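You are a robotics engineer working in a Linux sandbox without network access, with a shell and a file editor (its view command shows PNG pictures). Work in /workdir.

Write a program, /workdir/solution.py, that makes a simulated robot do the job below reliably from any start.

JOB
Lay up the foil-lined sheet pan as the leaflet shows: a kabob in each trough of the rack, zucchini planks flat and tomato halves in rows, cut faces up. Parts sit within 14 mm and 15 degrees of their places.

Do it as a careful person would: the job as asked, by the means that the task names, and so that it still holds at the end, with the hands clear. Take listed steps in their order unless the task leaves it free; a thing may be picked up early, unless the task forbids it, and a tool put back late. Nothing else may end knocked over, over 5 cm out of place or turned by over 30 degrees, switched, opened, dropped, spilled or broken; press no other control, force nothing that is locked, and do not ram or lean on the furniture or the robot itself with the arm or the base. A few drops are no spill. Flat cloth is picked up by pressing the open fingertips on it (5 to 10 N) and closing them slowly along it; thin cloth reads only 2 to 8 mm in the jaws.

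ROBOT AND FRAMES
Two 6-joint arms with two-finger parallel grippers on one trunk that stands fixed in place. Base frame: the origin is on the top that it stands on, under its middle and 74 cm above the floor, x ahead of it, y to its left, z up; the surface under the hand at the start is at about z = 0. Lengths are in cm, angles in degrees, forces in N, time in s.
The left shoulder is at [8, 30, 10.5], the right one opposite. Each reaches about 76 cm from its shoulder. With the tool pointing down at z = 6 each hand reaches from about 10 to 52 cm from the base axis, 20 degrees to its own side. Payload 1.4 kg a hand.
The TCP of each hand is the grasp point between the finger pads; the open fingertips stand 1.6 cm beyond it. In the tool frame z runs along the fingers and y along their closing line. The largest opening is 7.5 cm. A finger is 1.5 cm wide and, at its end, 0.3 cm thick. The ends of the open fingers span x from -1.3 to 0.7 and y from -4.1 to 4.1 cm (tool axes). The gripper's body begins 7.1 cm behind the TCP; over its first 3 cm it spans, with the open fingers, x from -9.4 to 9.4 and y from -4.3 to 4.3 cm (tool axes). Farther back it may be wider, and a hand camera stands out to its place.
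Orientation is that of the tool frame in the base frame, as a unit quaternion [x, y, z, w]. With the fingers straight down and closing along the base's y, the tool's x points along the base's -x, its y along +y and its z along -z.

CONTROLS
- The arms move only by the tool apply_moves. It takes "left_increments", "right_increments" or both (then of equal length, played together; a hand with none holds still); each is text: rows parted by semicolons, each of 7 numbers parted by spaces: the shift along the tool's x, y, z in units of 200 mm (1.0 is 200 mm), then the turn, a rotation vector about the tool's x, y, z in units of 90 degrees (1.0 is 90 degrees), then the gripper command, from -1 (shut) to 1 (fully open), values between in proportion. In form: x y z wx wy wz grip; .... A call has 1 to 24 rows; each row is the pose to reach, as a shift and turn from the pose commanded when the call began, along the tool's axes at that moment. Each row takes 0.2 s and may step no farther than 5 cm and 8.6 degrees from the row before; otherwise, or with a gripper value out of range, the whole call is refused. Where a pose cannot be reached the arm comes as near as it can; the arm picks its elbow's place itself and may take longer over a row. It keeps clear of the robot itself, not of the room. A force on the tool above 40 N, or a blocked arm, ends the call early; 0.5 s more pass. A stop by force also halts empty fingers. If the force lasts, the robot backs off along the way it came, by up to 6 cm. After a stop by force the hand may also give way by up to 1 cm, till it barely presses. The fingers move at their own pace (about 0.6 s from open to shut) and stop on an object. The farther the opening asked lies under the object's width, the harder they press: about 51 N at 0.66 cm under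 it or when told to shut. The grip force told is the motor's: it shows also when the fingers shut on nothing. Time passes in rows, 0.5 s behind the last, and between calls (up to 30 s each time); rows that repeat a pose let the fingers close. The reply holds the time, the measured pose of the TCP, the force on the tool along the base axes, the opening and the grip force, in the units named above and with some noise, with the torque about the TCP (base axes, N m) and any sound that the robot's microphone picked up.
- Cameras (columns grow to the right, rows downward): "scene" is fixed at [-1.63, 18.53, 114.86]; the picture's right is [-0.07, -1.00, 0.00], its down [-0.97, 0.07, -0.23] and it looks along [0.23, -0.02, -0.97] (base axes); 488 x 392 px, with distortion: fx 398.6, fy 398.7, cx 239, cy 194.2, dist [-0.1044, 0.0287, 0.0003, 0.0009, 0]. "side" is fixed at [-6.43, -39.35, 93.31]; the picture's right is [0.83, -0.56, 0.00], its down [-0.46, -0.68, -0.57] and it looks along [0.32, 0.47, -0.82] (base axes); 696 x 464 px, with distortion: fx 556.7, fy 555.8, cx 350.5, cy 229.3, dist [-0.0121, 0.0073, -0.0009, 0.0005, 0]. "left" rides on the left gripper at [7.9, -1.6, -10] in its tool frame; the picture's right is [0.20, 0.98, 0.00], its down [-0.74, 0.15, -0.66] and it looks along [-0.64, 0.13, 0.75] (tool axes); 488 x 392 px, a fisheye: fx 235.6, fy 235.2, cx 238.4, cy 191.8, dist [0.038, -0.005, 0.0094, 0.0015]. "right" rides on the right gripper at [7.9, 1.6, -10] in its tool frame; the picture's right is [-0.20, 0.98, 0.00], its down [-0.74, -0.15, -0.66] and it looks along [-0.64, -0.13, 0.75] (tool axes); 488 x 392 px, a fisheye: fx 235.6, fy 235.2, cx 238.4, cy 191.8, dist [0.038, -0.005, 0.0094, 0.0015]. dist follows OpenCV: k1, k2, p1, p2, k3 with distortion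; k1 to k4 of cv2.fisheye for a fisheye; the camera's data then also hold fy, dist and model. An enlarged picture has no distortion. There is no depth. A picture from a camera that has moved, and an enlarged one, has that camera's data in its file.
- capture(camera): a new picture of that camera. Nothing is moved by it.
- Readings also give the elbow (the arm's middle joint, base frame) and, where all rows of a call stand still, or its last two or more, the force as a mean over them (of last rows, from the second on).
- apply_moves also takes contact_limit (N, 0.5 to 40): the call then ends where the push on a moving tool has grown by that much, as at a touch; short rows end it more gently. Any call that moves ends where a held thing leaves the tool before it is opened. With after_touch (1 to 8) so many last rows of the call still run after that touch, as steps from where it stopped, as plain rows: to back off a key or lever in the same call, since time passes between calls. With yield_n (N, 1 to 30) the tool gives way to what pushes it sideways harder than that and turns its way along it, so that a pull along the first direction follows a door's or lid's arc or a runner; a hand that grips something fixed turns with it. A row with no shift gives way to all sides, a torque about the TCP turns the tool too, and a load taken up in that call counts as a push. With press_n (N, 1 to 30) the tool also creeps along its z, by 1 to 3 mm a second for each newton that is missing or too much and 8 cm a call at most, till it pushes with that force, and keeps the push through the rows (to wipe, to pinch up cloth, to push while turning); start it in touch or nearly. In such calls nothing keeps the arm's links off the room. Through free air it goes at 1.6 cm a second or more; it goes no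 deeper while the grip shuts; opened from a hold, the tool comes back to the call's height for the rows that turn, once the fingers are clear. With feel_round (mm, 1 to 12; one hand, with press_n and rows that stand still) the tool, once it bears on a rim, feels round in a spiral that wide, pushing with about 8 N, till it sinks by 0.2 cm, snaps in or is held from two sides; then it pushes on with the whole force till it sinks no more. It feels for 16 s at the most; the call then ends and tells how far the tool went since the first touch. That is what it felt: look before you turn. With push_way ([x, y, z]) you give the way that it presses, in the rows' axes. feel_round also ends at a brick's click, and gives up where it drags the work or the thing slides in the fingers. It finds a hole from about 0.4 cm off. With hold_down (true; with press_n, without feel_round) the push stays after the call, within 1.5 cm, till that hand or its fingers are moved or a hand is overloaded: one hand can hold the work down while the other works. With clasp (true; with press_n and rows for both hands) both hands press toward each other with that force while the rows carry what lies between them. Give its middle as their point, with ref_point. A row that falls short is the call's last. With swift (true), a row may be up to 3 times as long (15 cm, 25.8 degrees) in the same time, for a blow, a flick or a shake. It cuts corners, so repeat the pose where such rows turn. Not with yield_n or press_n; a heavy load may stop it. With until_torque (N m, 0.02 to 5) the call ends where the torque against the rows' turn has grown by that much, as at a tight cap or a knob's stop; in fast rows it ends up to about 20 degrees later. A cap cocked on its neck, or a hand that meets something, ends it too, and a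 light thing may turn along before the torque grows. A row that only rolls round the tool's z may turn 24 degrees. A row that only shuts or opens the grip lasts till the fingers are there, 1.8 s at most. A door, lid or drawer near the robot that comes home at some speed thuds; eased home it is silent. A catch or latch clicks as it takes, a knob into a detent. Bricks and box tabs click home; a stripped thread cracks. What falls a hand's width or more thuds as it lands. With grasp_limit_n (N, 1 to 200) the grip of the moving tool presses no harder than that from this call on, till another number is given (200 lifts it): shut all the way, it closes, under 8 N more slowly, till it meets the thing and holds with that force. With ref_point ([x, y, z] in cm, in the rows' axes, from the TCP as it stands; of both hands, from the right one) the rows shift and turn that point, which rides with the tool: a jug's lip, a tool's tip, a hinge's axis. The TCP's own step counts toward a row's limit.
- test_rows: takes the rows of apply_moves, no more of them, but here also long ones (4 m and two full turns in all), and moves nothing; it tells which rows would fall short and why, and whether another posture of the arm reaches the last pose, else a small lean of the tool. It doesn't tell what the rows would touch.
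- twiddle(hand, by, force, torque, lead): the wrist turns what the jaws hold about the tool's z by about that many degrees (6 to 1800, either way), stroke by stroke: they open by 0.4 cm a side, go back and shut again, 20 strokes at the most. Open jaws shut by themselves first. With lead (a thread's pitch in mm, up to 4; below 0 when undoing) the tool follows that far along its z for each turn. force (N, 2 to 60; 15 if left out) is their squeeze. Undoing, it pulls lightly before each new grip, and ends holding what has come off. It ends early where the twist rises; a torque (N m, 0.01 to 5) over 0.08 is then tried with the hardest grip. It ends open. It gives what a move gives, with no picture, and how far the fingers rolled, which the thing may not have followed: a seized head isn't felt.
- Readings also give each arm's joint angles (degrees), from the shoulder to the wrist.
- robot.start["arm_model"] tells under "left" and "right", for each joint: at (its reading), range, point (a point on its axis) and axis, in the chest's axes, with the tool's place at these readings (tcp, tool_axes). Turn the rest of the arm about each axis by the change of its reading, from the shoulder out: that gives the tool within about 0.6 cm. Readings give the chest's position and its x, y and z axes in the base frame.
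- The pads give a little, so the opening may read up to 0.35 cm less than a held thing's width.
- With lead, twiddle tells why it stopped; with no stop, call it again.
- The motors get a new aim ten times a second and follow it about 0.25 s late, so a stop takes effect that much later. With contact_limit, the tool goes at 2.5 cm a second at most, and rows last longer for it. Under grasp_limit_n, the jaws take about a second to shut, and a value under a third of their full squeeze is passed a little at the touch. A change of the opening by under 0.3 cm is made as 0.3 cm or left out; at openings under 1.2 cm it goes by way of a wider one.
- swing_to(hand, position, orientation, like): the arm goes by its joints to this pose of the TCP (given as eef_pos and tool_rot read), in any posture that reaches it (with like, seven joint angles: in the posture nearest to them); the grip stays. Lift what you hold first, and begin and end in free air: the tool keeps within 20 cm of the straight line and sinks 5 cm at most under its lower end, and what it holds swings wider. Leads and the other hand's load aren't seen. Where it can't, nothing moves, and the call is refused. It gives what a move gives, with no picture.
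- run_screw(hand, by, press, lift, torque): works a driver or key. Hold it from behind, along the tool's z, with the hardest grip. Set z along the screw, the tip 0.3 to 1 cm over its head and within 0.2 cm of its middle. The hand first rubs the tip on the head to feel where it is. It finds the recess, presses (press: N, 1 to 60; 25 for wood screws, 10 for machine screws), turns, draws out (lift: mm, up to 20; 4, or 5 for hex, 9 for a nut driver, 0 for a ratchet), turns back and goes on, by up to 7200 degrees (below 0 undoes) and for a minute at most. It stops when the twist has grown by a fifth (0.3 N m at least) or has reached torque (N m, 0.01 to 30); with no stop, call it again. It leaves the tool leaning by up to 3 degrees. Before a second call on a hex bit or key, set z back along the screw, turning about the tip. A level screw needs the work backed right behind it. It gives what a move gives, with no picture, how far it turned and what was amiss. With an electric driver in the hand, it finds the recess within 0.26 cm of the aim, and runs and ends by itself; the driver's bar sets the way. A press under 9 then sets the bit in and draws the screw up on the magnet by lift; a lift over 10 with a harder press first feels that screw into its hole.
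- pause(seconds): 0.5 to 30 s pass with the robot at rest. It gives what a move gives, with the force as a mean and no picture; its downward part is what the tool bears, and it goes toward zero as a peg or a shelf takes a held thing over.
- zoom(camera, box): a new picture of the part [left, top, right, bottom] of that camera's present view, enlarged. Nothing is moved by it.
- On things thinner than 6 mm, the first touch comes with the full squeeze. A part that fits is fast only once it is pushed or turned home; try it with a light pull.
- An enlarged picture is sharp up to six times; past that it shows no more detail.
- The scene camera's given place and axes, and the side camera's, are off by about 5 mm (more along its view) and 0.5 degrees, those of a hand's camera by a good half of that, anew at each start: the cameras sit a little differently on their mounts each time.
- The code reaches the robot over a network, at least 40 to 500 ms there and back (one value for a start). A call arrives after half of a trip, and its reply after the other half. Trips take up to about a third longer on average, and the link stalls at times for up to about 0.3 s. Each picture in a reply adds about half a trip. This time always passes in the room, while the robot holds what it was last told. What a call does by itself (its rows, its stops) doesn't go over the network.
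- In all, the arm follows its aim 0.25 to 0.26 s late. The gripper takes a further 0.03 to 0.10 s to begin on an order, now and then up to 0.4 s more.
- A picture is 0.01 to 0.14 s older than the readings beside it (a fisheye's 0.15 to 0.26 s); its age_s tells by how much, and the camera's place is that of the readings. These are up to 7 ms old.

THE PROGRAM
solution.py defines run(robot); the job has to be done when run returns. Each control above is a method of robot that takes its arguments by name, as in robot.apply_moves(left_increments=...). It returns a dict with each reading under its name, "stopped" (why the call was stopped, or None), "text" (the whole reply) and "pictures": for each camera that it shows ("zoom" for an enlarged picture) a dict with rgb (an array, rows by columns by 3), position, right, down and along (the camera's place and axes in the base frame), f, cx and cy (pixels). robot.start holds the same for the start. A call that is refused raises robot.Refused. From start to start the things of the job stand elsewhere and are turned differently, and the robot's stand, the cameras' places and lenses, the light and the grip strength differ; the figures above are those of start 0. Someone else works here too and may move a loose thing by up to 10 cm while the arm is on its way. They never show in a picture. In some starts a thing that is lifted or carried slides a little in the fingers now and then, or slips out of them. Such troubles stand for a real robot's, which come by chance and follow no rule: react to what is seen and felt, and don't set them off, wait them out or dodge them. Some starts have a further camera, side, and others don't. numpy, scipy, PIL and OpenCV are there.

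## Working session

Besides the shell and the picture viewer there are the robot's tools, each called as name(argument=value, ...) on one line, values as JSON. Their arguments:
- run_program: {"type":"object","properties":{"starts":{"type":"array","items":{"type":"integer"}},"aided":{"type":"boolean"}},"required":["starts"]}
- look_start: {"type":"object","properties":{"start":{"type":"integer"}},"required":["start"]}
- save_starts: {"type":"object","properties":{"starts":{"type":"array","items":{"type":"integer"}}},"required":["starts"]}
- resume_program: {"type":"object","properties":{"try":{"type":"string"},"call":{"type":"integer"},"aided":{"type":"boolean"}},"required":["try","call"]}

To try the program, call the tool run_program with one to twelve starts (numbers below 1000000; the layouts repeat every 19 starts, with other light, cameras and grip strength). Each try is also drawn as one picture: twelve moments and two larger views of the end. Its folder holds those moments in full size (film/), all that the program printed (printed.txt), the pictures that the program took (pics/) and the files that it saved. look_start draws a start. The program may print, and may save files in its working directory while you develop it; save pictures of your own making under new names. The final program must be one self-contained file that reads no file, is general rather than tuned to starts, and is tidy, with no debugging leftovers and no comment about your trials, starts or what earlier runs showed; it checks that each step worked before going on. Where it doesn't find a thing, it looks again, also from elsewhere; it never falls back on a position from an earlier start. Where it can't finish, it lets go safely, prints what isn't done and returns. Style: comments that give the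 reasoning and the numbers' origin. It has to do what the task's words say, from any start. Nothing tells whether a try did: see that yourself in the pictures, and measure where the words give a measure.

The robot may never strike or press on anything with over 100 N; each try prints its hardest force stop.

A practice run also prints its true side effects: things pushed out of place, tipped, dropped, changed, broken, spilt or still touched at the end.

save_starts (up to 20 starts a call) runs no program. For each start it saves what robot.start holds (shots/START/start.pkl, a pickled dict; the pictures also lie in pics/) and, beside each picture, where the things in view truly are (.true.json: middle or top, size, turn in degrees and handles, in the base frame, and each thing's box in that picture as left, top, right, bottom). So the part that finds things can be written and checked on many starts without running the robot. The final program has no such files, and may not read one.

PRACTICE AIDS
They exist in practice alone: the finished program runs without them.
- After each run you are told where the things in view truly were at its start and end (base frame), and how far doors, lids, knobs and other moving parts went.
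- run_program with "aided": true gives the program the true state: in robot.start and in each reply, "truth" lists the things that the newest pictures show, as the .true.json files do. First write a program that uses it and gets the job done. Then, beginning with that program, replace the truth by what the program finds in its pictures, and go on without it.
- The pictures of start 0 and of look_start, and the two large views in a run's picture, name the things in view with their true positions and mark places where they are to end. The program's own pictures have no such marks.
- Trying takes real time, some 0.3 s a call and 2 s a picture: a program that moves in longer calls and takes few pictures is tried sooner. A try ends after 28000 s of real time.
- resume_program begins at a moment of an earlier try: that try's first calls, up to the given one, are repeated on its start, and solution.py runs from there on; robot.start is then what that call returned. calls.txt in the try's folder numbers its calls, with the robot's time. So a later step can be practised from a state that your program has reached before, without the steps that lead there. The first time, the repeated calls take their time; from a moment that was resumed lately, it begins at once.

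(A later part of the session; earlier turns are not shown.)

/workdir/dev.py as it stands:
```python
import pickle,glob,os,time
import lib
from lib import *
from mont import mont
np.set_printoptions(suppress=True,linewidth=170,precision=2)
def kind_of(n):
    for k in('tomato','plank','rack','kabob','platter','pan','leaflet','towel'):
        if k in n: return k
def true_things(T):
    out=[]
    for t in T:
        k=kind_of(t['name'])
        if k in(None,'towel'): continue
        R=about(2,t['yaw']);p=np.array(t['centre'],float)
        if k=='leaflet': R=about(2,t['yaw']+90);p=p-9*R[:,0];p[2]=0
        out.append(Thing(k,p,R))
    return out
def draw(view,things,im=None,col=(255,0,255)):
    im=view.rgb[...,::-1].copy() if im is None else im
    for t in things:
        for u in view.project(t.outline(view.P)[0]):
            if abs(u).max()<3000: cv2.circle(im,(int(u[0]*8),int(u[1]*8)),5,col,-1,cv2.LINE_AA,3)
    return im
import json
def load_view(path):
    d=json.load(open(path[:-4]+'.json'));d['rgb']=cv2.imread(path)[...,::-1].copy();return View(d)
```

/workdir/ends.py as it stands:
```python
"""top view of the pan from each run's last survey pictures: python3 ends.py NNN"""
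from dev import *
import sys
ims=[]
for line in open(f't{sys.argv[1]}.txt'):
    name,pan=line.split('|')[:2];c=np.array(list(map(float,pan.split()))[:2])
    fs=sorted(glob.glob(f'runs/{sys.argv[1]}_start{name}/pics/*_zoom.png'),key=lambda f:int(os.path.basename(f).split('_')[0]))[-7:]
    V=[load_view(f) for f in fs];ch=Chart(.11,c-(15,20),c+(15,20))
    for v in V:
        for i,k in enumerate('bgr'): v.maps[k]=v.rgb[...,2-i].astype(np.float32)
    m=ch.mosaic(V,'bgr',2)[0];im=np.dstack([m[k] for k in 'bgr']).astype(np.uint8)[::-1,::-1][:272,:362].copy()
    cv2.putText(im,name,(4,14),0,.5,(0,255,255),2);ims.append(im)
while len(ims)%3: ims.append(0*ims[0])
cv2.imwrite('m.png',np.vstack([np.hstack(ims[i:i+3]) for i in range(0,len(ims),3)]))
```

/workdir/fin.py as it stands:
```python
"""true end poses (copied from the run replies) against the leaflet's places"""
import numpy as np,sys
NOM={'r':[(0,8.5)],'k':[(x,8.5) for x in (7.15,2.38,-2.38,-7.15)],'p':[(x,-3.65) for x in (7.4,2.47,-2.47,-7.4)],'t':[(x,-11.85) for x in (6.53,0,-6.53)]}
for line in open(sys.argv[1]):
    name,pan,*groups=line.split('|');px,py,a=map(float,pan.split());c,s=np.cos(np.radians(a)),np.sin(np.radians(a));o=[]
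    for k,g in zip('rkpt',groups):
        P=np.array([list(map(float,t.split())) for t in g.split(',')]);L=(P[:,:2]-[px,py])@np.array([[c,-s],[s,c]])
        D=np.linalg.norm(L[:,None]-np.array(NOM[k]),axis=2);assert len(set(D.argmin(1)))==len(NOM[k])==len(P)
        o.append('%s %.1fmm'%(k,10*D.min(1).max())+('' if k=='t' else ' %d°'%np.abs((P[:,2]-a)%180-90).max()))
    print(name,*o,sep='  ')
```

run_program(starts=[2039,2040,2041,2042,2043,2044,2045,2046,2047,2048])

```text
start 2039: the program ran to its end; ended at 767 s after 448 calls; force stops 0; side effects: none; picture: runs/094_start2039/film.png
truly, at the start (base frame, cm): foil-lined sheet pan middle [38.1, -2.0, 1.2], turned 3.0 degrees; kabob rack middle [32.6, 29.5, 1.7], turned 0.0 degrees; shaped beef kabob middle [61.6, 33.5, 1.5], turned 79.0 degrees; zucchini plank middle [29.5, -29.2, 1.3], turned -86.0 degrees; shaped beef kabob middle [36.6, 46.1, 1.5], turned 13.0 degrees; zucchini plank middle [36.1, -28.4, 1.3], turned -93.0 degrees; shaped beef kabob middle [19.7, 11.6, 1.5], turned 115.0 degrees; zucchini plank middle [15.5, -20.9, 0.9], turned -26.0 degrees; shaped beef kabob middle [45.1, 23.1, 2.0], turned -82.0 degrees; zucchini plank middle [49.3, -28.4, 1.3], turned -95.0 degrees; tomato half middle [30.9, -39.5, 1.6], turned -90.0 degrees; tomato half middle [45.6, -37.3, 1.6], turned 89.0 degrees; tomato half middle [59.3, -38.4, 1.2], turned 167.0 degrees; meat platter middle [39.4, 29.5, 0.6], turned -90.0 degrees; vegetable platter middle [39.4, -33.5, 0.6], turned -90.0 degrees; checked tea towel middle [35.6, -64.0, 1.8], its own corners [[32.6, -56.0, 0.1], [26.8, -61.8, 1.8], [42.5, -74.5, 0.1], [49.5, -59.7, 0.1]], 33% lying open
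truly, at the end (base frame, cm): foil-lined sheet pan middle [38.1, -2.0, 1.2], turned 3.0 degrees; kabob rack middle [37.7, 6.5, 1.7], turned -86.0 degrees; shaped beef kabob middle [30.5, 6.1, 2.9], turned 94.0 degrees; zucchini plank middle [31.2, -6.4, 1.3], turned -86.0 degrees; shaped beef kabob middle [35.3, 6.4, 2.8], turned -86.0 degrees; zucchini plank middle [45.9, -5.3, 1.3], turned -86.0 degrees; shaped beef kabob middle [40.1, 6.6, 2.8], turned 94.0 degrees; zucchini plank middle [36.0, -5.8, 1.3], turned 94.0 degrees; shaped beef kabob middle [44.9, 6.8, 2.8], turned 94.0 degrees; zucchini plank middle [41.0, -5.7, 1.3], turned -87.0 degrees; tomato half middle [38.7, -13.9, 1.6], turned -91.0 degrees; tomato half middle [45.3, -13.4, 1.6], turned 173.0 degrees; tomato half middle [32.7, -14.1, 1.6], turned -133.0 degrees
The pan is laid up as the leaflet shows.

start 2040: the program ran to its end; ended at 1154 s after 603 calls; force stops 0; side effects: none; picture: runs/094_start2040/film.png
truly, at the start (base frame, cm): foil-lined sheet pan middle [39.7, 19.5, 1.2], turned -4.0 degrees; kabob rack middle [20.8, 50.4, 1.7], turned -1.0 degrees; shaped beef kabob middle [50.7, 68.2, 1.5], turned 112.0 degrees; zucchini plank middle [11.0, 1.9, 0.9], turned 78.0 degrees; shaped beef kabob middle [57.8, 54.0, 1.5], turned -68.0 degrees; zucchini plank middle [30.7, -8.6, 1.3], turned 118.0 degrees; shaped beef kabob middle [45.4, 50.2, 1.9], turned 11.0 degrees; zucchini plank middle [42.5, -18.9, 1.3], turned -175.0 degrees; shaped beef kabob middle [41.7, 65.7, 1.5], turned -173.0 degrees; zucchini plank middle [49.3, -8.4, 1.3], turned -95.0 degrees; tomato half middle [30.9, -19.5, 1.6], turned -90.0 degrees; tomato half middle [59.6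, -12.9, 1.2], turned 68.0 degrees; tomato half middle [44.4, -27.1, 1.3], turned -81.0 degrees; checked tea towel middle [35.6, -44.0, 1.8], its own corners [[32.6, -36.0, 0.1], [26.8, -41.8, 1.8], [42.5, -54.5, 0.1], [49.5, -39.7, 0.1]], 33% lying open; meat platter middle [37.5, 51.7, 0.6], turned -81.0 degrees; vegetable platter middle [39.4, -13.5, 0.6], turned -90.0 degrees
truly, at the end (base frame, cm): foil-lined sheet pan middle [39.7, 19.5, 1.2], turned -4.0 degrees; kabob rack middle [40.3, 28.2, 1.7], turned 86.0 degrees; shaped beef kabob middle [38.0, 28.2, 2.9], turned -94.0 degrees; zucchini plank middle [36.9, 15.7, 1.3], turned 87.0 degrees; shaped beef kabob middle [42.8, 27.9, 2.9], turned 86.0 degrees; zucchini plank middle [47.0, 15.1, 1.3], turned 87.0 degrees; shaped beef kabob middle [47.4, 27.7, 2.9], turned 86.0 degrees; zucchini plank middle [32.0, 16.1, 1.3], turned -94.0 degrees; shaped beef kabob middle [33.1, 28.6, 2.9], turned -94.0 degrees; zucchini plank middle [41.9, 15.4, 1.3], turned -94.0 degrees; tomato half middle [38.9, 7.6, 1.6], turned -150.0 degrees; tomato half middle [45.9, 7.0, 1.6], turned 92.0 degrees; tomato half middle [32.5, 7.9, 1.6], turned 148.0 degrees
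The kabob needs another try: the held thing left the tool.
The pan is laid up as the leaflet shows.

start 2041: the program ran to its end; ended at 918 s after 551 calls; force stops 0; side effects: none; picture: runs/094_start2041/film.png
truly, at the start (base frame, cm): foil-lined sheet pan middle [36.9, 17.2, 1.2], turned -3.0 degrees; kabob rack middle [32.6, 49.5, 1.7], turned 0.0 degrees; shaped beef kabob middle [52.8, 68.3, 1.5], turned -138.0 degrees; zucchini plank middle [15.0, 11.3, 0.9], turned 114.0 degrees; shaped beef kabob middle [47.2, 53.0, 1.9], turned 15.0 degrees; zucchini plank middle [41.4, -32.3, 0.9], turned -5.0 degrees; shaped beef kabob middle [46.9, 46.8, 1.9], turned 2.0 degrees; zucchini plank middle [42.7, -9.2, 1.3], turned -88.0 degrees; shaped beef kabob middle [60.9, 51.5, 1.5], turned -84.0 degrees; zucchini plank middle [49.3, -8.4, 1.3], turned -95.0 degrees; tomato half middle [13.7, -2.7, 1.2], turned -66.0 degrees; tomato half middle [60.7, -8.5, 1.2], turned 53.0 degrees; tomato half middle [35.2, -11.3, 1.6], turned -24.0 degrees; checked tea towel middle [35.6, -44.0, 1.8], its own corners [[32.6, -36.0, 0.1], [26.8, -41.8, 1.8], [42.5, -54.5, 0.1], [49.5, -39.7, 0.1]], 33% lying open; vegetable platter middle [39.4, -13.5, 0.6], turned -90.0 degrees; meat platter middle [39.4, 49.5, 0.6], turned -90.0 degrees
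truly, at the end (base frame, cm): foil-lined sheet pan middle [36.9, 17.2, 1.2], turned -3.0 degrees; kabob rack middle [37.6, 25.5, 1.7], turned 87.0 degrees; shaped beef kabob middle [30.5, 25.8, 2.9], turned 87.0 degrees; zucchini plank middle [44.2, 12.7, 1.3], turned 87.0 degrees; shaped beef kabob middle [40.0, 25.4, 2.9], turned 87.0 degrees; zucchini plank middle [29.4, 13.8, 1.3], turned 88.0 degrees; shaped beef kabob middle [44.8, 25.0, 2.9], turned 87.0 degrees; zucchini plank middle [39.5, 13.0, 1.3], turned -93.0 degrees; shaped beef kabob middle [35.3, 25.5, 2.9], turned 87.0 degrees; zucchini plank middle [34.4, 13.4, 1.3], turned -93.0 degrees; tomato half middle [36.5, 5.2, 1.6], turned 53.0 degrees; tomato half middle [30.5, 5.8, 1.6], turned 6.0 degrees; tomato half middle [43.0, 4.7, 1.6], turned -155.0 degrees
The tomato needs another try: a finger has caught on something.
The tomato needs another try: a finger has caught on something.
The pan is laid up as the leaflet shows.

start 2042: the program ran to its end; ended at 734 s after 447 calls; force stops 0; side effects: none; picture: runs/094_start2042/film.png
truly, at the start (base frame, cm): foil-lined sheet pan middle [37.4, 3.0, 1.2], turned 0.0 degrees; kabob rack middle [25.1, 34.3, 1.8], turned 5.0 degrees; shaped beef kabob middle [59.8, 35.8, 1.5], turned -19.0 degrees; zucchini plank middle [13.4, -2.8, 0.9], turned -67.0 degrees; shaped beef kabob middle [39.3, 42.3, 1.9], turned -153.0 degrees; zucchini plank middle [36.1, -23.4, 1.3], turned -93.0 degrees; shaped beef kabob middle [44.2, 36.6, 1.9], turned 19.0 degrees; zucchini plank middle [42.7, -24.2, 1.3], turned -88.0 degrees; shaped beef kabob middle [42.4, 29.5, 1.9], turned -150.0 degrees; zucchini plank middle [49.3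, -23.4, 1.3], turned -95.0 degrees; tomato half middle [35.7, -34.6, 1.6], turned -126.0 degrees; tomato half middle [61.1, -21.6, 1.2], turned 54.0 degrees; tomato half middle [51.5, -37.6, 1.6], turned -174.0 degrees; vegetable platter middle [39.4, -28.5, 0.6], turned -90.0 degrees; meat platter middle [36.2, 37.0, 0.6], turned -73.0 degrees; checked tea towel middle [35.6, -59.0, 1.8], its own corners [[32.6, -51.0, 0.1], [26.8, -56.8, 1.8], [42.5, -69.5, 0.1], [49.5, -54.7, 0.1]], 33% lying open
truly, at the end (base frame, cm): foil-lined sheet pan middle [37.4, 3.0, 1.2], turned 0.0 degrees; kabob rack middle [37.4, 11.3, 1.7], turned -90.0 degrees; shaped beef kabob middle [30.2, 11.3, 2.9], turned -90.0 degrees; zucchini plank middle [35.1, -0.6, 1.3], turned -90.0 degrees; shaped beef kabob middle [35.0, 11.4, 2.8], turned 90.0 degrees; zucchini plank middle [40.0, -0.5, 1.3], turned -90.0 degrees; shaped beef kabob middle [44.5, 11.4, 2.9], turned -90.0 degrees; zucchini plank middle [44.8, -0.6, 1.3], turned -89.0 degrees; shaped beef kabob middle [39.9, 11.5, 2.9], turned 90.0 degrees; zucchini plank middle [30.3, -0.6, 1.3], turned -90.0 degrees; tomato half middle [43.8, -8.6, 1.6], turned 7.0 degrees; tomato half middle [31.4, -8.7, 1.6], turned 79.0 degrees; tomato half middle [37.3, -8.5, 1.6], turned -125.0 degrees
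The pan is laid up as the leaflet shows.

start 2043: the program ran to its end; ended at 929 s after 477 calls; force stops 0; side effects: none; picture: runs/094_start2043/film.png
truly, at the start (base frame, cm): foil-lined sheet pan middle [33.2, -2.6, 1.2], turned 3.0 degrees; kabob rack middle [21.6, 27.6, 1.8], turned 24.0 degrees; shaped beef kabob middle [60.7, 25.3, 1.5], turned 104.0 degrees; zucchini plank middle [23.9, -30.3, 1.3], turned -76.0 degrees; shaped beef kabob middle [41.3, 32.2, 1.9], turned -2.0 degrees; zucchini plank middle [35.8, -25.8, 1.3], turned 163.0 degrees; shaped beef kabob middle [41.9, 26.8, 1.9], turned 2.0 degrees; zucchini plank middle [36.7, -40.1, 1.3], turned 37.0 degrees; shaped beef kabob middle [47.0, 47.3, 1.5], turned 120.0 degrees; zucchini plank middle [44.3, -28.4, 1.3], turned -95.0 degrees; tomato half middle [25.9, -39.5, 1.6], turned -90.0 degrees; tomato half middle [6.9, -15.1, 1.2], turned -81.0 degrees; tomato half middle [12.0, -44.4, 1.2], turned 80.0 degrees; meat platter middle [34.4, 29.5, 0.6], turned -90.0 degrees; vegetable platter middle [34.4, -33.5, 0.6], turned -90.0 degrees; leaflet middle [60.7, -5.3, 13.3], turned -92.0 degrees
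truly, at the end (base frame, cm): foil-lined sheet pan middle [33.2, -2.6, 1.2], turned 3.0 degrees; kabob rack middle [32.9, 6.0, 1.7], turned -87.0 degrees; shaped beef kabob middle [25.8, 5.8, 2.9], turned -87.0 degrees; zucchini plank middle [30.9, -6.4, 1.3], turned 93.0 degrees; shaped beef kabob middle [35.3, 6.2, 2.9], turned -87.0 degrees; zucchini plank middle [26.1, -6.6, 1.3], turned -86.0 degrees; shaped beef kabob middle [40.1, 6.4, 2.8], turned -87.0 degrees; zucchini plank middle [35.8, -6.2, 1.3], turned 92.0 degrees; shaped beef kabob middle [30.5, 5.9, 2.8], turned -87.0 degrees; zucchini plank middle [41.0, -6.1, 1.3], turned -87.0 degrees; tomato half middle [40.3, -13.9, 1.6], turned -174.0 degrees; tomato half middle [33.9, -14.3, 1.6], turned 14.0 degrees; tomato half middle [27.4, -14.7, 1.6], turned 8.0 degrees
The plank needs another try: the held thing left the tool.
The pan is laid up as the leaflet shows.

start 2044: the program ran to its end; ended at 720 s after 439 calls; force stops 0; side effects: none; picture: runs/094_start2044/film.png
truly, at the start (base frame, cm): foil-lined sheet pan middle [29.4, 8.3, 1.2], turned 3.0 degrees; kabob rack middle [21.3, 40.8, 1.7], turned 2.0 degrees; shaped beef kabob middle [49.4, 40.1, 1.5], turned 94.0 degrees; zucchini plank middle [20.3, -38.3, 0.9], turned 9.0 degrees; shaped beef kabob middle [34.9, 44.0, 1.9], turned 0.0 degrees; zucchini plank middle [8.9, -12.3, 0.9], turned -1.0 degrees; shaped beef kabob middle [35.7, 38.7, 1.9], turned 4.0 degrees; zucchini plank middle [31.4, -17.9, 1.3], turned -90.0 degrees; shaped beef kabob middle [35.4, 33.2, 1.9], turned 0.0 degrees; zucchini plank middle [38.0, -17.3, 1.3], turned -97.0 degrees; tomato half middle [24.3, -26.1, 1.6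], turned 174.0 degrees; tomato half middle [49.1, -28.1, 1.2], turned 18.0 degrees; tomato half middle [39.1, -26.5, 1.6], turned -15.0 degrees; vegetable platter middle [27.9, -22.1, 0.6], turned -92.0 degrees; meat platter middle [28.1, 41.1, 0.6], turned -88.0 degrees; leaflet middle [55.3, 10.4, 13.3], turned -89.0 degrees
truly, at the end (base frame, cm): foil-lined sheet pan middle [29.4, 8.3, 1.2], turned 3.0 degrees; kabob rack middle [29.0, 16.7, 1.7], turned -87.0 degrees; shaped beef kabob middle [21.8, 16.4, 2.8], turned 93.0 degrees; zucchini plank middle [22.3, 4.0, 1.3], turned 94.0 degrees; shaped beef kabob middle [26.6, 16.7, 2.8], turned -87.0 degrees; zucchini plank middle [27.3, 4.3, 1.3], turned -86.0 degrees; shaped beef kabob middle [36.2, 17.2, 2.9], turned -87.0 degrees; zucchini plank middle [37.1, 4.9, 1.3], turned -86.0 degrees; shaped beef kabob middle [31.4, 17.1, 2.8], turned -87.0 degrees; zucchini plank middle [32.2, 4.6, 1.3], turned -86.0 degrees; tomato half middle [30.2, -3.7, 1.6], turned -138.0 degrees; tomato half middle [23.6, -3.9, 1.6], turned 7.0 degrees; tomato half middle [36.7, -3.4, 1.6], turned -15.0 degrees; checked tea towel middle [25.6, -54.0, 1.8], its own corners [[22.6, -46.0, 0.1], [16.8, -51.8, 1.8], [32.5, -64.5, 0.1], [39.5, -49.7, 0.1]], 33% lying open
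The pan is laid up as the leaflet shows.

start 2045: the program ran to its end; ended at 825 s after 508 calls; force stops 0; side effects: none; picture: runs/094_start2045/film.png
truly, at the start (base frame, cm): foil-lined sheet pan middle [40.2, 15.3, 1.2], turned 3.0 degrees; kabob rack middle [30.2, 46.9, 1.7], turned -4.0 degrees; shaped beef kabob middle [61.6, 50.8, 1.5], turned 126.0 degrees; zucchini plank middle [28.0, -15.1, 1.3], turned -83.0 degrees; shaped beef kabob middle [44.1, 48.5, 1.9], turned -6.0 degrees; zucchini plank middle [34.6, -13.9, 1.3], turned -90.0 degrees; shaped beef kabob middle [56.0, 39.1, 1.7], turned 164.0 degrees; zucchini plank middle [41.2, -14.4, 1.3], turned -85.0 degrees; shaped beef kabob middle [43.3, 37.7, 1.9], turned -6.0 degrees; zucchini plank middle [47.7, -13.2, 1.3], turned -92.0 degrees; tomato half middle [37.1, -25.8, 1.6], turned -40.0 degrees; tomato half middle [50.6, -26.8, 1.6], turned -78.0 degrees; tomato half middle [59.8, -17.6, 1.2], turned -157.0 degrees; meat platter middle [37.0, 46.3, 0.6], turned -94.0 degrees; vegetable platter middle [38.1, -18.8, 0.6], turned -87.0 degrees; checked tea towel middle [35.6, -49.0, 1.8], its own corners [[32.6, -41.0, 0.1], [26.8, -46.8, 1.8], [42.5, -59.5, 0.1], [49.5, -44.7, 0.1]], 33% lying open
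truly, at the end (base frame, cm): foil-lined sheet pan middle [40.2, 15.3, 1.2], turned 3.0 degrees; kabob rack middle [40.0, 24.2, 1.7], turned 93.0 degrees; shaped beef kabob middle [32.7, 23.9, 2.9], turned 93.0 degrees; zucchini plank middle [38.0, 11.6, 1.3], turned -87.0 degrees; shaped beef kabob middle [42.4, 24.1, 2.8], turned 93.0 degrees; zucchini plank middle [47.9, 12.1, 1.3], turned -88.0 degrees; shaped beef kabob middle [37.6, 24.2, 2.8], turned 93.0 degrees; zucchini plank middle [42.9, 11.7, 1.3], turned -88.0 degrees; shaped beef kabob middle [47.2, 24.4, 2.8], turned 93.0 degrees; zucchini plank middle [33.2, 11.3, 1.3], turned -86.0 degrees; tomato half middle [40.9, 3.5, 1.6], turned 55.0 degrees; tomato half middle [34.3, 3.1, 1.6], turned -41.0 degrees; tomato half middle [47.6, 3.9, 1.6], turned -144.0 degrees
The pan is laid up as the leaflet shows.

start 2046: the program ran to its end; ended at 802 s after 465 calls; force stops 0; side effects: none; picture: runs/094_start2046/film.png
truly, at the start (base frame, cm): foil-lined sheet pan middle [38.2, 17.8, 1.2], turned 2.0 degrees; kabob rack middle [25.0, 47.6, 1.8], turned 25.0 degrees; shaped beef kabob middle [47.1, 56.3, 1.9], turned 148.0 degrees; zucchini plank middle [17.8, 11.2, 0.9], turned 89.0 degrees; shaped beef kabob middle [61.5, 52.1, 1.5], turned 45.0 degrees; zucchini plank middle [36.1, -8.4, 1.3], turned -93.0 degrees; shaped beef kabob middle [36.9, 69.9, 1.5], turned 155.0 degrees; zucchini plank middle [46.9, -19.1, 1.3], turned 179.0 degrees; shaped beef kabob middle [48.3, 42.0, 1.9], turned -6.0 degrees; zucchini plank middle [49.3, -8.4, 1.3], turned -95.0 degrees; tomato half middle [16.2, 0.8, 1.2], turned -113.0 degrees; tomato half middle [27.4, -14.5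, 1.6], turned 56.0 degrees; tomato half middle [57.8, -12.7, 1.2], turned -11.0 degrees; checked tea towel middle [35.6, -44.0, 1.8], its own corners [[32.6, -36.0, 0.1], [26.8, -41.8, 1.8], [42.5, -54.5, 0.1], [49.5, -39.7, 0.1]], 33% lying open; vegetable platter middle [39.4, -13.5, 0.6], turned -90.0 degrees; meat platter middle [39.4, 49.5, 0.6], turned -90.0 degrees
truly, at the end (base frame, cm): foil-lined sheet pan middle [38.2, 17.8, 1.2], turned 2.0 degrees; kabob rack middle [37.8, 26.5, 1.7], turned 92.0 degrees; shaped beef kabob middle [40.2, 26.7, 2.9], turned 92.0 degrees; zucchini plank middle [45.8, 14.1, 1.3], turned 92.0 degrees; shaped beef kabob middle [30.6, 26.4, 2.8], turned -88.0 degrees; zucchini plank middle [40.8, 14.2, 1.3], turned -88.0 degrees; shaped beef kabob middle [35.4, 26.6, 2.8], turned 92.0 degrees; zucchini plank middle [31.1, 13.9, 1.3], turned -87.0 degrees; shaped beef kabob middle [45.0, 26.8, 2.9], turned -88.0 degrees; zucchini plank middle [36.0, 13.9, 1.3], turned -88.0 degrees; tomato half middle [45.3, 6.2, 1.6], turned 19.0 degrees; tomato half middle [38.7, 5.9, 1.6], turned -147.0 degrees; tomato half middle [32.4, 5.8, 1.6], turned 2.0 degrees
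The pan is laid up as the leaflet shows.

start 2047: the program ran to its end; ended at 851 s after 457 calls; force stops 0; side effects: none; picture: runs/094_start2047/film.png
truly, at the start (base frame, cm): foil-lined sheet pan middle [37.6, 8.1, 1.2], turned 6.0 degrees; kabob rack middle [31.6, 39.2, 1.7], turned 1.0 degrees; shaped beef kabob middle [41.4, 62.8, 1.5], turned -58.0 degrees; zucchini plank middle [13.5, 1.7, 0.9], turned -101.0 degrees; shaped beef kabob middle [45.3, 42.1, 1.9], turned -1.0 degrees; zucchini plank middle [36.1, -18.4, 1.3], turned -93.0 degrees; shaped beef kabob middle [46.0, 36.7, 1.9], turned 3.0 degrees; zucchini plank middle [42.7, -19.2, 1.3], turned -88.0 degrees; shaped beef kabob middle [63.1, 39.7, 1.5], turned -120.0 degrees; zucchini plank middle [49.3, -18.4, 1.3], turned -95.0 degrees; tomato half middle [30.9, -29.5, 1.6], turned -90.0 degrees; tomato half middle [62.9, -20.8, 1.2], turned 15.0 degrees; tomato half middle [59.9, -36.0, 1.2], turned 34.0 degrees; vegetable platter middle [39.4, -23.5, 0.6], turned -90.0 degrees; meat platter middle [38.4, 39.3, 0.6], turned -89.0 degrees; checked tea towel middle [35.6, -54.0, 1.8], its own corners [[32.6, -46.0, 0.1], [26.8, -51.8, 1.8], [42.5, -64.5, 0.1], [49.5, -49.7, 0.1]], 33% lying open
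truly, at the end (base frame, cm): foil-lined sheet pan middle [37.6, 8.1, 1.2], turned 6.0 degrees; kabob rack middle [36.7, 16.3, 1.7], turned -84.0 degrees; shaped beef kabob middle [34.4, 16.0, 2.9], turned -84.0 degrees; zucchini plank middle [45.6, 4.9, 1.3], turned -84.0 degrees; shaped beef kabob middle [39.1, 16.5, 2.9], turned -84.0 degrees; zucchini plank middle [40.7, 4.7, 1.3], turned -83.0 degrees; shaped beef kabob middle [43.8, 17.0, 2.9], turned -84.0 degrees; zucchini plank middle [35.8, 4.2, 1.3], turned -83.0 degrees; shaped beef kabob middle [29.6, 15.4, 2.9], turned 96.0 degrees; zucchini plank middle [30.9, 3.6, 1.3], turned -82.0 degrees; tomato half middle [45.4, -2.9, 1.6], turned -174.0 degrees; tomato half middle [39.0, -3.7, 1.6], turned 2.0 degrees; tomato half middle [32.9, -4.3, 1.6], turned 47.0 degrees
The pan is laid up as the leaflet shows.

start 2048: the program ran to its end; ended at 942 s after 482 calls; force stops 0; side effects: none; picture: runs/094_start2048/film.png
truly, at the start (base frame, cm): foil-lined sheet pan middle [37.8, -1.9, 1.2], turned 1.0 degrees; kabob rack middle [32.2, 28.5, 1.7], turned 1.0 degrees; shaped beef kabob middle [46.3, 37.0, 1.9], turned 3.0 degrees; zucchini plank middle [8.6, -12.2, 0.9], turned 35.0 degrees; shaped beef kabob middle [45.8, 31.6, 1.9], turned -1.0 degrees; zucchini plank middle [31.2, -25.2, 1.3], turned -3.0 degrees; shaped beef kabob middle [46.5, 22.6, 1.9], turned -86.0 degrees; zucchini plank middle [61.6, -32.1, 0.9], turned -104.0 degrees; shaped beef kabob middle [59.2, 34.3, 1.5], turned -79.0 degrees; zucchini plank middle [49.3, -28.4, 1.3], turned -95.0 degrees; tomato half middle [30.9, -39.5, 1.6], turned -90.0 degrees; tomato half middle [40.0, -37.7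, 1.6], turned 113.0 degrees; tomato half middle [50.9, -42.0, 1.6], turned -63.0 degrees; meat platter middle [39.0, 28.7, 0.6], turned -89.0 degrees; vegetable platter middle [39.4, -33.5, 0.6], turned -90.0 degrees; checked tea towel middle [35.6, -64.0, 1.8], its own corners [[32.6, -56.0, 0.1], [26.8, -61.8, 1.8], [42.5, -74.5, 0.1], [49.5, -59.7, 0.1]], 33% lying open
truly, at the end (base frame, cm): foil-lined sheet pan middle [37.8, -1.9, 1.2], turned 1.0 degrees; kabob rack middle [37.9, 6.5, 1.7], turned -90.0 degrees; shaped beef kabob middle [35.4, 6.4, 2.9], turned -90.0 degrees; zucchini plank middle [40.3, -5.4, 1.3], turned 91.0 degrees; shaped beef kabob middle [40.4, 6.4, 2.9], turned -90.0 degrees; zucchini plank middle [35.5, -5.4, 1.3], turned 91.0 degrees; shaped beef kabob middle [45.1, 6.4, 2.9], turned 90.0 degrees; zucchini plank middle [30.7, -5.6, 1.3], turned 91.0 degrees; shaped beef kabob middle [30.8, 6.5, 2.9], turned 90.0 degrees; zucchini plank middle [45.5, -5.6, 1.3], turned -89.0 degrees; tomato half middle [38.0, -13.6, 1.6], turned -77.0 degrees; tomato half middle [44.4, -13.4, 1.6], turned 155.0 degrees; tomato half middle [31.3, -13.5, 1.6], turned -111.0 degrees
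The pan is laid up as the leaflet shows.
```

```bash
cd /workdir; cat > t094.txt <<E
2039|38.1 -2.0 3|37.7 6.5 -86|30.5 6.1 94,35.3 6.4 -86,40.1 6.6 94,44.9 6.8 94|31.2 -6.4 -86,45.9 -5.3 -86,36.0 -5.8 94,41.0 -5.7 -87|38.7 -13.9,45.3 -13.4,32.7 -14.1
2040|39.7 19.5 -4|40.3 28.2 86|38.0 28.2 -94,42.8 27.9 86,47.4 27.7 86,33.1 28.6 -94|36.9 15.7 87,47.0 15.1 87,32.0 16.1 -94,41.9 15.4 -94|38.9 7.6,45.9 7.0,32.5 7.9
2041|36.9 17.2 -3|37.6 25.5 87|30.5 25.8 87,40.0 25.4 87,44.8 25.0 87,35.3 25.5 87|44.2 12.7 87,29.4 13.8 88,39.5 13.0 -93,34.4 13.4 -93|36.5 5.2,30.5 5.8,43.0 4.7
2042|37.4 3.0 0|37.4 11.3 -90|30.2 11.3 -90,35.0 11.4 90,44.5 11.4 -90,39.9 11.5 90|35.1 -0.6 -90,40.0 -0.5 -90,44.8 -0.6 -89,30.3 -0.6 -90|43.8 -8.6,31.4 -8.7,37.3 -8.5
2043|33.2 -2.6 3|32.9 6.0 -87|25.8 5.8 -87,35.3 6.2 -87,40.1 6.4 -87,30.5 5.9 -87|30.9 -6.4 93,26.1 -6.6 -86,35.8 -6.2 92,41.0 -6.1 -87|40.3 -13.9,33.9 -14.3,27.4 -14.7
2044|29.4 8.3 3|29.0 16.7 -87|21.8 16.4 93,26.6 16.7 -87,36.2 17.2 -87,31.4 17.1 -87|22.3 4.0 94,27.3 4.3 -86,37.1 4.9 -86,32.2 4.6 -86|30.2 -3.7,23.6 -3.9,36.7 -3.4
2045|40.2 15.3 3|40.0 24.2 93|32.7 23.9 93,42.4 24.1 93,37.6 24.2 93,47.2 24.4 93|38.0 11.6 -87,47.9 12.1 -88,42.9 11.7 -88,33.2 11.3 -86|40.9 3.5,34.3 3.1,47.6 3.9
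2046|38.2 17.8 2|37.8 26.5 92|40.2 26.7 92,30.6 26.4 -88,35.4 26.6 92,45.0 26.8 -88|45.8 14.1 92,40.8 14.2 -88,31.1 13.9 -87,36.0 13.9 -88|45.3 6.2,38.7 5.9,32.4 5.8
2047|37.6 8.1 6|36.7 16.3 -84|34.4 16.0 -84,39.1 16.5 -84,43.8 17.0 -84,29.6 15.4 96|45.6 4.9 -84,40.7 4.7 -83,35.8 4.2 -83,30.9 3.6 -82|45.4 -2.9,39.0 -3.7,32.9 -4.3
2048|37.8 -1.9 1|37.9 6.5 -90|35.4 6.4 -90,40.4 6.4 -90,45.1 6.4 90,30.8 6.5 90|40.3 -5.4 91,35.5 -5.4 91,30.7 -5.6 91,45.5 -5.6 -89|38.0 -13.6,44.4 -13.4,31.3 -13.5
E
python3 fin.py t094.txt; python3 ends.py 094; python3 - <<'E'
import glob,json,numpy as np
tried={r.split('start')[1] for r in glob.glob('runs/*_start*')};L=[]
for f in glob.glob('shots/*/pics/000_scene.json'):
    s=f.split('/')[1];e=np.array(json.load(open(f))['position'])
    if s not in tried: L.append((round(np.hypot(e[0]-35,e[1]-10)/e[2],2),s,int(s)%19,e.round().tolist()))
for l in sorted(L)[::-1][:14]: print(*l)
E
```

```text
2039  r 0.5mm 1°  k 1.2mm 1°  p 4.7mm 1°  t 5.1mm
2040  r 2.2mm 0°  k 2.2mm 0°  p 3.4mm 1°  t 5.6mm
2041  r 3.2mm 0°  k 4.6mm 0°  p 5.4mm 1°  t 7.5mm
2042  r 2.0mm 0°  k 2.1mm 0°  p 3.0mm 1°  t 5.5mm
2043  r 1.8mm 0°  k 3.4mm 0°  p 3.3mm 1°  t 2.0mm
2044  r 1.0mm 0°  k 2.0mm 0°  p 2.9mm 1°  t 2.6mm
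2045  r 4.8mm 0°  k 5.8mm 0°  p 2.0mm 1°  t 2.7mm
2046  r 2.3mm 0°  k 4.1mm 0°  p 3.2mm 1°  t 3.2mm
2047  r 2.5mm 0°  k 4.1mm 0°  p 4.3mm 2°  t 5.6mm
2048  r 2.7mm 1°  k 4.4mm 1°  p 3.0mm 0°  t 4.0mm
0.49 254 7 [-12.0, 40.0, 113.0]
0.49 1500 18 [-16.0, 29.0, 111.0]
0.48 209 0 [-15.0, 27.0, 110.0]
0.44 250 3 [-28.0, 1.0, 143.0]
0.44 1157 17 [-13.0, 4.0, 111.0]
0.43 205 15 [-4.0, -39.0, 146.0]
0.43 1347 17 [-12.0, -2.0, 112.0]
0.42 206 16 [-14.0, 47.0, 145.0]
0.42 1423 17 [-22.0, -10.0, 145.0]
0.42 1309 17 [-23.0, -9.0, 145.0]
0.41 30 11 [0.0, -18.0, 110.0]
0.41 228 0 [-19.0, 36.0, 145.0]
0.41 1404 17 [-5.0, -14.0, 113.0]
0.4 207 17 [-9.0, 4.0, 113.0]
```

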